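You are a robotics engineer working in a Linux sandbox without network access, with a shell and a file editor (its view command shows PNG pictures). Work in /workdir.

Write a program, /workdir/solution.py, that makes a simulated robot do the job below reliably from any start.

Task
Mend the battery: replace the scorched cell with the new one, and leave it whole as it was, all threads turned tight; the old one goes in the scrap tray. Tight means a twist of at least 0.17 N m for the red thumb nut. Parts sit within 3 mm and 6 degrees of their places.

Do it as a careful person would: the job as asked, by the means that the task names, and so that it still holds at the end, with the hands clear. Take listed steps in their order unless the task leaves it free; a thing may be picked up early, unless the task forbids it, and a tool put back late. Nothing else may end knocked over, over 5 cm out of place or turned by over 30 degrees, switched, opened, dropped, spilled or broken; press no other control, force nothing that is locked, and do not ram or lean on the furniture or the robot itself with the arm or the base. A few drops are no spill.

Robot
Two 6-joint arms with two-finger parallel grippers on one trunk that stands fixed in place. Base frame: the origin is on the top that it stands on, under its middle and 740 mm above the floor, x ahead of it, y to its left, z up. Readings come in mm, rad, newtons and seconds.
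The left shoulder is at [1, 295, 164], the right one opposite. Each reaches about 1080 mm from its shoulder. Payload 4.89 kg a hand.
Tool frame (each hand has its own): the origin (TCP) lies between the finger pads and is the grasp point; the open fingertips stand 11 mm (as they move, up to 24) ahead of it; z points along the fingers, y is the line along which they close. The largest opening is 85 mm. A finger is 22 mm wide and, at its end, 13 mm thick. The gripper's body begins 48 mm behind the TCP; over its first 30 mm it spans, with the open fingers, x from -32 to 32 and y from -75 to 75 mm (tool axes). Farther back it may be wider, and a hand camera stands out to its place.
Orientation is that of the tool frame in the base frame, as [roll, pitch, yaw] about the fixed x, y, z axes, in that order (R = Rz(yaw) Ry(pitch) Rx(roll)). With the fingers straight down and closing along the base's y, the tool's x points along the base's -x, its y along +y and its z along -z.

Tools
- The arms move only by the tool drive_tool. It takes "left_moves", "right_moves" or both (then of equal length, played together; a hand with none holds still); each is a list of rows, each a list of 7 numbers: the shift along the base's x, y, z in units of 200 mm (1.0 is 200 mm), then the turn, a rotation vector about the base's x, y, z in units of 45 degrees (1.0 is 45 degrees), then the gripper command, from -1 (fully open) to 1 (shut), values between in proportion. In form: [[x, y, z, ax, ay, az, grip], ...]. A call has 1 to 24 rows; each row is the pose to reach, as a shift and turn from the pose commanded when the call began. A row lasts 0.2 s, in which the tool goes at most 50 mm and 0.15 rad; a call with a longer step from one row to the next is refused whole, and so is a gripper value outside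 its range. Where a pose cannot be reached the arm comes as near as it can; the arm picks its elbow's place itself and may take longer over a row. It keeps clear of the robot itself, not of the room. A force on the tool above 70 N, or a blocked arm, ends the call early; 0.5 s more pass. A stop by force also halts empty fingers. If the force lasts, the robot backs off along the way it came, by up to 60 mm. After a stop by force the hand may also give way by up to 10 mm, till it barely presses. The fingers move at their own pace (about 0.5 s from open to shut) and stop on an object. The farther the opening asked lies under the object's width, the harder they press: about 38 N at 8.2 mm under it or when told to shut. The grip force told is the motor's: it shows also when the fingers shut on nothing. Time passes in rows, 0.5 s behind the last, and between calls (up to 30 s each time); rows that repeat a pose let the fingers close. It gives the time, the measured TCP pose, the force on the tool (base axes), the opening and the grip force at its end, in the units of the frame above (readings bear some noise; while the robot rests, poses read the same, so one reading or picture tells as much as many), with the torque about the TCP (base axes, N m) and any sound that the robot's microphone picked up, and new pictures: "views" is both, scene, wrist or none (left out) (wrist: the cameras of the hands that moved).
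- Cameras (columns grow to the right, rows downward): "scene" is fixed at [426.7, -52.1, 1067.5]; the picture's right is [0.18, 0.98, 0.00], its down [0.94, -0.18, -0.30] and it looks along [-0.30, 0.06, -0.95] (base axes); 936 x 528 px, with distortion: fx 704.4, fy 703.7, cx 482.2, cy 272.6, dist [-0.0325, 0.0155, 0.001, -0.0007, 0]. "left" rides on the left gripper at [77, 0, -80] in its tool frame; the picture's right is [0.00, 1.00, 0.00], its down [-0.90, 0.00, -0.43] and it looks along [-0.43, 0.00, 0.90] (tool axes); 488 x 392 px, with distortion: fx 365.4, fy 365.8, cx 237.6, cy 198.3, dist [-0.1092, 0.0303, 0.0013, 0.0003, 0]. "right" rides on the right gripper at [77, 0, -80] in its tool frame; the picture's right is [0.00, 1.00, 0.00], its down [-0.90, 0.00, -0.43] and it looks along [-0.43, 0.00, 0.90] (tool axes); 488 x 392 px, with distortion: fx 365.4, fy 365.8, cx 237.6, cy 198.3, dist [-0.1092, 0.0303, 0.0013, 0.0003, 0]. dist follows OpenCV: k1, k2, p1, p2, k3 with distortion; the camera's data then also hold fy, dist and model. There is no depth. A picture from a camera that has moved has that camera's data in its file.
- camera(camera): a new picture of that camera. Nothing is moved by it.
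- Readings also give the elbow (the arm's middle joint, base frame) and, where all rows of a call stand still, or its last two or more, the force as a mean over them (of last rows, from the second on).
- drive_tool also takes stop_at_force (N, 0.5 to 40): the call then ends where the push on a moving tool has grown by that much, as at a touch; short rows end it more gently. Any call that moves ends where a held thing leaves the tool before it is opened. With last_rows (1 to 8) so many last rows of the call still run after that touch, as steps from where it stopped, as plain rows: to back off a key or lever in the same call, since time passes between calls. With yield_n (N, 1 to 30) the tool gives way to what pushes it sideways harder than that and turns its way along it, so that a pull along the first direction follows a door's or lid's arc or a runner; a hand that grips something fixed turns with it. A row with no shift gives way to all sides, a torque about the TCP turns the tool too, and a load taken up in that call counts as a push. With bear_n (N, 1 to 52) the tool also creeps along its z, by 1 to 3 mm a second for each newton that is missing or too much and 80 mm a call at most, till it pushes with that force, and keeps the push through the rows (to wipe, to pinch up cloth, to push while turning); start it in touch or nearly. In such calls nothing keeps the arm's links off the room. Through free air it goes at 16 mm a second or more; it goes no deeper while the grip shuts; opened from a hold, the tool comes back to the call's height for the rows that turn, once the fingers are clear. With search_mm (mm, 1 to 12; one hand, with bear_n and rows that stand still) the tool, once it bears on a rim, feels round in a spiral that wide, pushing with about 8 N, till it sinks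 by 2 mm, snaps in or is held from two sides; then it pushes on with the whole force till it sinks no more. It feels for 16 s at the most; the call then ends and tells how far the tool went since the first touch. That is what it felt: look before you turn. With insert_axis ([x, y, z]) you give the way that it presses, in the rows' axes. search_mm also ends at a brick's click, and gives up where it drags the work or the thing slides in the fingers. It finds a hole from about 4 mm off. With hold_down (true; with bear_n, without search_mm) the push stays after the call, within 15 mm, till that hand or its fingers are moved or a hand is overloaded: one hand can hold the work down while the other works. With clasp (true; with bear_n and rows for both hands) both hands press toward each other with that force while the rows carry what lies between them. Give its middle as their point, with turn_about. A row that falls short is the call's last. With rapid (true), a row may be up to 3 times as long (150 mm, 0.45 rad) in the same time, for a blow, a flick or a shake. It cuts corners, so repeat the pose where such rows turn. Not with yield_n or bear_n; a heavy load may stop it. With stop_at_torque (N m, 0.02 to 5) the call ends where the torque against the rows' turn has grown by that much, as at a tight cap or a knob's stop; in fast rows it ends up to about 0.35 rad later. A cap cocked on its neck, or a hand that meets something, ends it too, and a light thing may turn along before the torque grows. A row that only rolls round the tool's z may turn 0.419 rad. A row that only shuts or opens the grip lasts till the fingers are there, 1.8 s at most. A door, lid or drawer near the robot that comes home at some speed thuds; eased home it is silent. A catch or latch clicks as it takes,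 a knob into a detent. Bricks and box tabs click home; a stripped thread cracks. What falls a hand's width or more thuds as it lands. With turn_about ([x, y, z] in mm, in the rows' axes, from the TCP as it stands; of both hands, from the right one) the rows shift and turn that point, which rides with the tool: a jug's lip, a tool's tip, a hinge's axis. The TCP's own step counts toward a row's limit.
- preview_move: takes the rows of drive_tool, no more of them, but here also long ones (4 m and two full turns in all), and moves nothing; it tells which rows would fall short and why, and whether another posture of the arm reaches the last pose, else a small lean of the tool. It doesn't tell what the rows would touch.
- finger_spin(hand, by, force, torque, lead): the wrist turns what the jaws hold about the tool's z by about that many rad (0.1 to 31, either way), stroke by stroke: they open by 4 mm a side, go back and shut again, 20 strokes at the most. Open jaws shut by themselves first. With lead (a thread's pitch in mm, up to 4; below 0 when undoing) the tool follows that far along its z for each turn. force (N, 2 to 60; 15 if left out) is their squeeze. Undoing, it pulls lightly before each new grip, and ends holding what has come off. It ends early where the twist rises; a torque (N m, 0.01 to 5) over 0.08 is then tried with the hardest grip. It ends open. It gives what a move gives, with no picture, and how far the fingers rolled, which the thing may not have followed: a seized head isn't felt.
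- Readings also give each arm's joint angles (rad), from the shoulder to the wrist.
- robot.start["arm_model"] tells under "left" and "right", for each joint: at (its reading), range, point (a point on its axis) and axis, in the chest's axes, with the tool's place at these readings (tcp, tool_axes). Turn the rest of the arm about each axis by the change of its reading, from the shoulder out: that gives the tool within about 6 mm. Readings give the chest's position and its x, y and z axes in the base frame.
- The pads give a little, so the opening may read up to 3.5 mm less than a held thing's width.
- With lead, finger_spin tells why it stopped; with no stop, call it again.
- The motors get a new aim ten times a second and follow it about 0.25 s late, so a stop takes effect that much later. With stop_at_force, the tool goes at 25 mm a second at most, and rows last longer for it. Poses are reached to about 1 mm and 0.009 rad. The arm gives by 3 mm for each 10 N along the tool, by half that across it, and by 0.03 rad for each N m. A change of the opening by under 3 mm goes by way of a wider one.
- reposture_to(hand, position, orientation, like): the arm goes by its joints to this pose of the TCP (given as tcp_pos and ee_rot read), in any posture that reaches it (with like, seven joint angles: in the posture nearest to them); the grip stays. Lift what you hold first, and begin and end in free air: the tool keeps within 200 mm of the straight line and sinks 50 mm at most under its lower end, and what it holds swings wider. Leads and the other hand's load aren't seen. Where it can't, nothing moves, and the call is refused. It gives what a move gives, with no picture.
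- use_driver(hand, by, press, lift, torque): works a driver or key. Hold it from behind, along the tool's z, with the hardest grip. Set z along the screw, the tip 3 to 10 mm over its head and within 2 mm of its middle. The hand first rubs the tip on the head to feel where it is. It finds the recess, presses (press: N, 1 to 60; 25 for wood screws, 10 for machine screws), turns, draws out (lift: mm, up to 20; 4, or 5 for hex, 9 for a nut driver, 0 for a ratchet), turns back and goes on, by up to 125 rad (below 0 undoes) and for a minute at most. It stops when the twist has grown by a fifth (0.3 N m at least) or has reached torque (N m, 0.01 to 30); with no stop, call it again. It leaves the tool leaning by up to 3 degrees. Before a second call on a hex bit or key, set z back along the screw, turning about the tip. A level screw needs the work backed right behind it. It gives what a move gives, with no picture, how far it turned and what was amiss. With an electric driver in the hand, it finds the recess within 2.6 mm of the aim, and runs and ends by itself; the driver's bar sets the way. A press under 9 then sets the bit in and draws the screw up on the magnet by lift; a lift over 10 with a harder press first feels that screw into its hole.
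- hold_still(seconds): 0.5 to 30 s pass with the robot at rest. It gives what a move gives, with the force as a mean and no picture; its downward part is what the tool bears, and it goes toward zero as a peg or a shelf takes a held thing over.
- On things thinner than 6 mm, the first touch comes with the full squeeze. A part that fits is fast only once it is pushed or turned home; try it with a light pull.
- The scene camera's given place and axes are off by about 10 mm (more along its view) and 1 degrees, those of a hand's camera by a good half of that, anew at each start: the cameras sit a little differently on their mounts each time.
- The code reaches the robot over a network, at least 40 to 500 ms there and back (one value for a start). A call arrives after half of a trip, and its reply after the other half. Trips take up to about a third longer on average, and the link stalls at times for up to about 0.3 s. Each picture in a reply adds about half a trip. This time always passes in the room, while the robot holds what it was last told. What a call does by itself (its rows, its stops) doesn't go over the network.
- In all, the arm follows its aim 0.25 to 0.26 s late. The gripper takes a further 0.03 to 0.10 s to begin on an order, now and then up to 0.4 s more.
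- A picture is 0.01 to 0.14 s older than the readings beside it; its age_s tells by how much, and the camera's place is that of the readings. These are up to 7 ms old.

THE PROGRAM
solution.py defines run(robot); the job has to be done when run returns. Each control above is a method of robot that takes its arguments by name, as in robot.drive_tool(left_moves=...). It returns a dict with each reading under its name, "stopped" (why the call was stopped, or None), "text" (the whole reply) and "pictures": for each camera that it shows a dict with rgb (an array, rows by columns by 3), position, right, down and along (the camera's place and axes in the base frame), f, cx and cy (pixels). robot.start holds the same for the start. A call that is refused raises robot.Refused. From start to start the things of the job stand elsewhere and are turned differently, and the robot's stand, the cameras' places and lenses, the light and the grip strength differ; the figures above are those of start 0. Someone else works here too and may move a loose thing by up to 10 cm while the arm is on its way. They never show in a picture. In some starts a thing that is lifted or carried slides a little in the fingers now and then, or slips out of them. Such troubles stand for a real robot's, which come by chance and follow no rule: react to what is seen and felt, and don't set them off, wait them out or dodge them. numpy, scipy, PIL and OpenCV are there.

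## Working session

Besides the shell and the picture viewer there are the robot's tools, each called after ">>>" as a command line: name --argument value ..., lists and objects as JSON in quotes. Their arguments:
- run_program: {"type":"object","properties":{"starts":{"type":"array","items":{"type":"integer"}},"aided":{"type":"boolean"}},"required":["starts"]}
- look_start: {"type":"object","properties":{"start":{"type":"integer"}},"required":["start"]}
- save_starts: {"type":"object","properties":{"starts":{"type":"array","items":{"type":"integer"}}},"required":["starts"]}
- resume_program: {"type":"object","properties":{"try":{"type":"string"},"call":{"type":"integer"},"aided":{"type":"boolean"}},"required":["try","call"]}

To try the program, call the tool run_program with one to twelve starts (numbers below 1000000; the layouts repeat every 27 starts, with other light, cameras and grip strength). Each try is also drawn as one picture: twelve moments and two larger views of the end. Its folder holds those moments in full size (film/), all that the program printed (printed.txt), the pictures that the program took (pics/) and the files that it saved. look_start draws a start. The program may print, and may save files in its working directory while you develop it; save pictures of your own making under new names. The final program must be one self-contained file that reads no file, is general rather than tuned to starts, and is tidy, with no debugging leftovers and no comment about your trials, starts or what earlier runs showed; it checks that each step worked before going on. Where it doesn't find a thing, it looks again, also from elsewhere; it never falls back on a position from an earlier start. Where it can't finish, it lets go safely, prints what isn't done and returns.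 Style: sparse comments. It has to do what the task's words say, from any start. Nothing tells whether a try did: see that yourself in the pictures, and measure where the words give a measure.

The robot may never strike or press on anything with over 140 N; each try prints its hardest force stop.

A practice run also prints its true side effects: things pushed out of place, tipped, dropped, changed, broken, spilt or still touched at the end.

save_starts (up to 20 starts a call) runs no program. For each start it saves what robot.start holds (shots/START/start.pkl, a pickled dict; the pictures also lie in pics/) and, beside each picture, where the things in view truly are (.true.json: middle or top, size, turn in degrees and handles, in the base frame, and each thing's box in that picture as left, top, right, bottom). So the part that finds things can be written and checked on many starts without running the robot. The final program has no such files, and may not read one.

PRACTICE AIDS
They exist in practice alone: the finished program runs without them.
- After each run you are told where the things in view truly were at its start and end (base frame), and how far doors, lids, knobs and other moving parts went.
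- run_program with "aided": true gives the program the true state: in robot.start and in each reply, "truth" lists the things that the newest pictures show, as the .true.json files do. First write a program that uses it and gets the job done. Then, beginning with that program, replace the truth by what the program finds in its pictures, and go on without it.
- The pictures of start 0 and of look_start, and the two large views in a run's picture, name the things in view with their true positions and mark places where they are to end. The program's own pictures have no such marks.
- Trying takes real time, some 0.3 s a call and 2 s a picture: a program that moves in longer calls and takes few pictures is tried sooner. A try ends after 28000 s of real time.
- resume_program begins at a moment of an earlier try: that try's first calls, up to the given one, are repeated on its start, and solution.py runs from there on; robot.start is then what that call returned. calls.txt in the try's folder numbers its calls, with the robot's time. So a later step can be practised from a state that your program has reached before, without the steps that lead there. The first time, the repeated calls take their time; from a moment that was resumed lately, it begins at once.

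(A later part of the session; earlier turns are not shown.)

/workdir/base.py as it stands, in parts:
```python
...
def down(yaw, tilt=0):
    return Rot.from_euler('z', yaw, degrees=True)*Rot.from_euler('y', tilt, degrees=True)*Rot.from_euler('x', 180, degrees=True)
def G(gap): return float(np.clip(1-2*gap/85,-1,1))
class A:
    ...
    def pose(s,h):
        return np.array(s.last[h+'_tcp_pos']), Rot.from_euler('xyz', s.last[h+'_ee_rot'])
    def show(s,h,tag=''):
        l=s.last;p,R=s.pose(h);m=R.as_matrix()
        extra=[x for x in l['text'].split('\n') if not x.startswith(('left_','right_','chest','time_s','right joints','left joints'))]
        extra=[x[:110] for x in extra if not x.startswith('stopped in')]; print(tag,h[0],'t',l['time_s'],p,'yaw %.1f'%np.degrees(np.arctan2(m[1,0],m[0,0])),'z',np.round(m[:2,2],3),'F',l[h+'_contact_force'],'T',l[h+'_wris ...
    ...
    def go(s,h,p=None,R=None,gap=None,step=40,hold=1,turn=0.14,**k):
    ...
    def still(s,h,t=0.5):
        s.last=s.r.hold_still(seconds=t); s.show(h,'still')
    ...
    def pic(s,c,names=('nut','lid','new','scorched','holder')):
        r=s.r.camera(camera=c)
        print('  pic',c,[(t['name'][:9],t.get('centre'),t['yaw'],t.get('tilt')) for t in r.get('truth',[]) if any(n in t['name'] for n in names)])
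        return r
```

```bash
cd /workdir; cat >> base.py <<'E'
    def exact(s,h,p,R=None,**k):
        s.go(h,p,R,**k)
        for i in range(2):
            e=np.array(p)-s.pose(h)[0]
            if np.linalg.norm(e)<0.6: break
            s.go(h,s.cmd[h][0]+e)
    def strokes(s,h,sign,n=2,S=76,grip=18):
        u=np.pi/4; S=np.radians(S)*sign; rows=[]
        for j in range(n):
            z=sign*0.21/200*j; z1=z+sign*0.21/200
            rows+=[[0,0,z,0,0,0,G(grip)]]
            rows+=[[0,0,z1,0,0,S*f/u,G(grip)] for f in (.25,.5,.75,1,1)]
            rows+=[[0,0,z1,0,0,S/u,G(32)]]
            rows+=[[0,0,z1,0,0,S*f/u,G(32)] for f in (.7,.4,.1,0)]
        s.last=s.r.drive_tool(**{h+'_moves':rows}); s.g[h]=G(32); s.cmd[h]=(s.cmd[h][0]+[0,0,z1*200],s.cmd[h][1])
E
cat base.py > solution.py; cat >> solution.py <<'E'
def run(robot):
    a=A(robot);h='right'
    a.exact(h,[130,-120,116.],down(-128),gap=33)
    a.go(h,gap=18,hold=0)
    a.go(h,[130,-120,140],step=6)
    a.pic(h)
    a.go(h,[260,-160,140],down(-90))
    a.go(h,[260,-160,32])
    a.go(h,[260,-160,20],step=2,stop_at_force=3)
    a.go(h,gap=36,hold=0)
    a.go(h,[260,-160,80]); a.pic(h)
    a.go(h,[260,-160,150])
    a.go(h,[130,-40,150],down(-128))
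    a.exact(h,[130,-40,110],gap=33,step=15)
    for i in range(15): a.strokes(h,1)
    a.show(h)
    a.go(h,gap=18,hold=0)
    a.go(h,[130,-40,140],step=2,stop_at_force=3)
    a.go(h,[260,-100,140],down(-90))
    a.go(h,[260,-100,32])
    a.go(h,[260,-100,20],step=2,stop_at_force=3)
    a.go(h,gap=36,hold=0)
    a.go(h,[260,-100,150])
    a.go(h,[130,-80,150],down(-90),gap=30); a.pic(h)
    a.exact(h,[130,-80,111],step=15)
    a.go(h,gap=5,hold=0); a.pic(h)
    a.go(h,[130,-80,150],step=4); a.still(h,1); a.pic(h)
    a.go(h,[240,20,150]); 
    a.go(h,[240,20,42]); 
    a.go(h,[240,20,25],step=2,stop_at_force=3)
    a.go(h,gap=40,hold=0)
    a.go(h,[240,20,150],gap=85); a.pic(h)
    a.go(h,[130,-80,150]); a.pic(h)
    a.go(h,[130,-60,135],down(0)); a.pic(h)
    a.go(h,[200,-60,110],down(0,30)); a.pic(h)
    a.go(h,[154,-32,135],down(-20)); a.pic(h)
E
```

```text
(no output)
```

>>> resume_program --try "runs/006_start0" --call 99 --aided true

```text
start 0: the program crashed; ended at 5452 s after 1771 calls; force stops 1734, the hardest at 81 N; side effects: bp holder was pushed out of place; bp lid is still touched; picture: runs/007_start0/film.png
truly, at the start (base frame, mm): green cell middle [154.0, -128.0, 45.0], turned 90.0 degrees; green cell middle [154.0, -104.0, 45.0], turned 90.0 degrees; green cell middle [154.0, -80.0, 45.0], turned 90.0 degrees; green cell middle [154.0, -56.0, 45.0], turned 90.0 degrees; new cell middle [157.0, -239.0, 33.0], turned -81.0 degrees; orange pack lid middle [130.0, -80.0, 91.0], turned 90.0 degrees; red thumb nut middle [130.0, -120.0, 92.0], turned 90.0 degrees; red thumb nut middle [130.0, -40.0, 92.0], turned 90.0 degrees; scorched cell middle [154.0, -32.0, 45.0], turned 90.0 degrees; scrap tray top [28.0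, 147.0, 4.0], turned -79.0 degrees
truly, at the end (base frame, mm): new cell middle [157.0, -239.0, 33.0], turned -81.0 degrees; orange pack lid middle [267.0, -90.0, 85.0], turned 75.0 degrees; red thumb nut middle [256.0, -128.0, 91.0], turned -118.0 degrees; red thumb nut middle [277.0, -51.0, 86.0], turned 77.0 degrees; scrap tray top [28.0, 147.0, 4.0], turned -79.0 degrees; cell holder middle [266.0, -89.0, 48.0], turned 75.0 degrees; scrap tray middle [28.0, 147.0, 15.0], turned -79.0 degrees
                                                                ~~~~~^^^^^^^^^^^^^^^^^^^^^^^^^^^^^^^^^^^^^^^^^^^^^^^^^^^^^^^^^^^^^^^^^^^^^^^^^^^^^^^^^^^^^^^^^^^^^^^^^^^^^^^^^^^^^^^^^^^^^^^^^^^^^^^^^^^^^^^^^^^^^^^^^^^^^^^^^^^^^^^^^^^^^^^^^^^^^^^^^^^^^^^^^^^^^^^^^^^^^^^^^^^^^^^^^^^^^^^^^^^^^^^^^^^^^^^^^
    return array2string(a, max_line_width, precision, suppress_small, ' ', "")
    return _array2string(a, options, separator, prefix)
    return f(self, *args, **kwargs)
    format_function = _get_format_function(data, **options)
    return formatdict['float']()
           ~~~~~~~~~~~~~~~~~~~^^
    'float': lambda: FloatingFormat(
                     ~~~~~~~~~~~~~~^
        data, precision, floatmode, suppress, sign, legacy=legacy),
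        ^^^^^^^^^^^^^^^^^^^^^^^^^^^^^^^^^^^^^^^^^^^^^^^^^^^^^^^^^^
    self.fillFormat(data)
    ~~~~~~~~~~~~~~~^^^^^^
    max_val = np.max(abs_non_zero)
    return _wrapreduction(a, np.maximum, 'max', axis, None, out,
                          keepdims=keepdims, initial=initial, where=where)
RecursionError: maximum recursion depth exceeded
```

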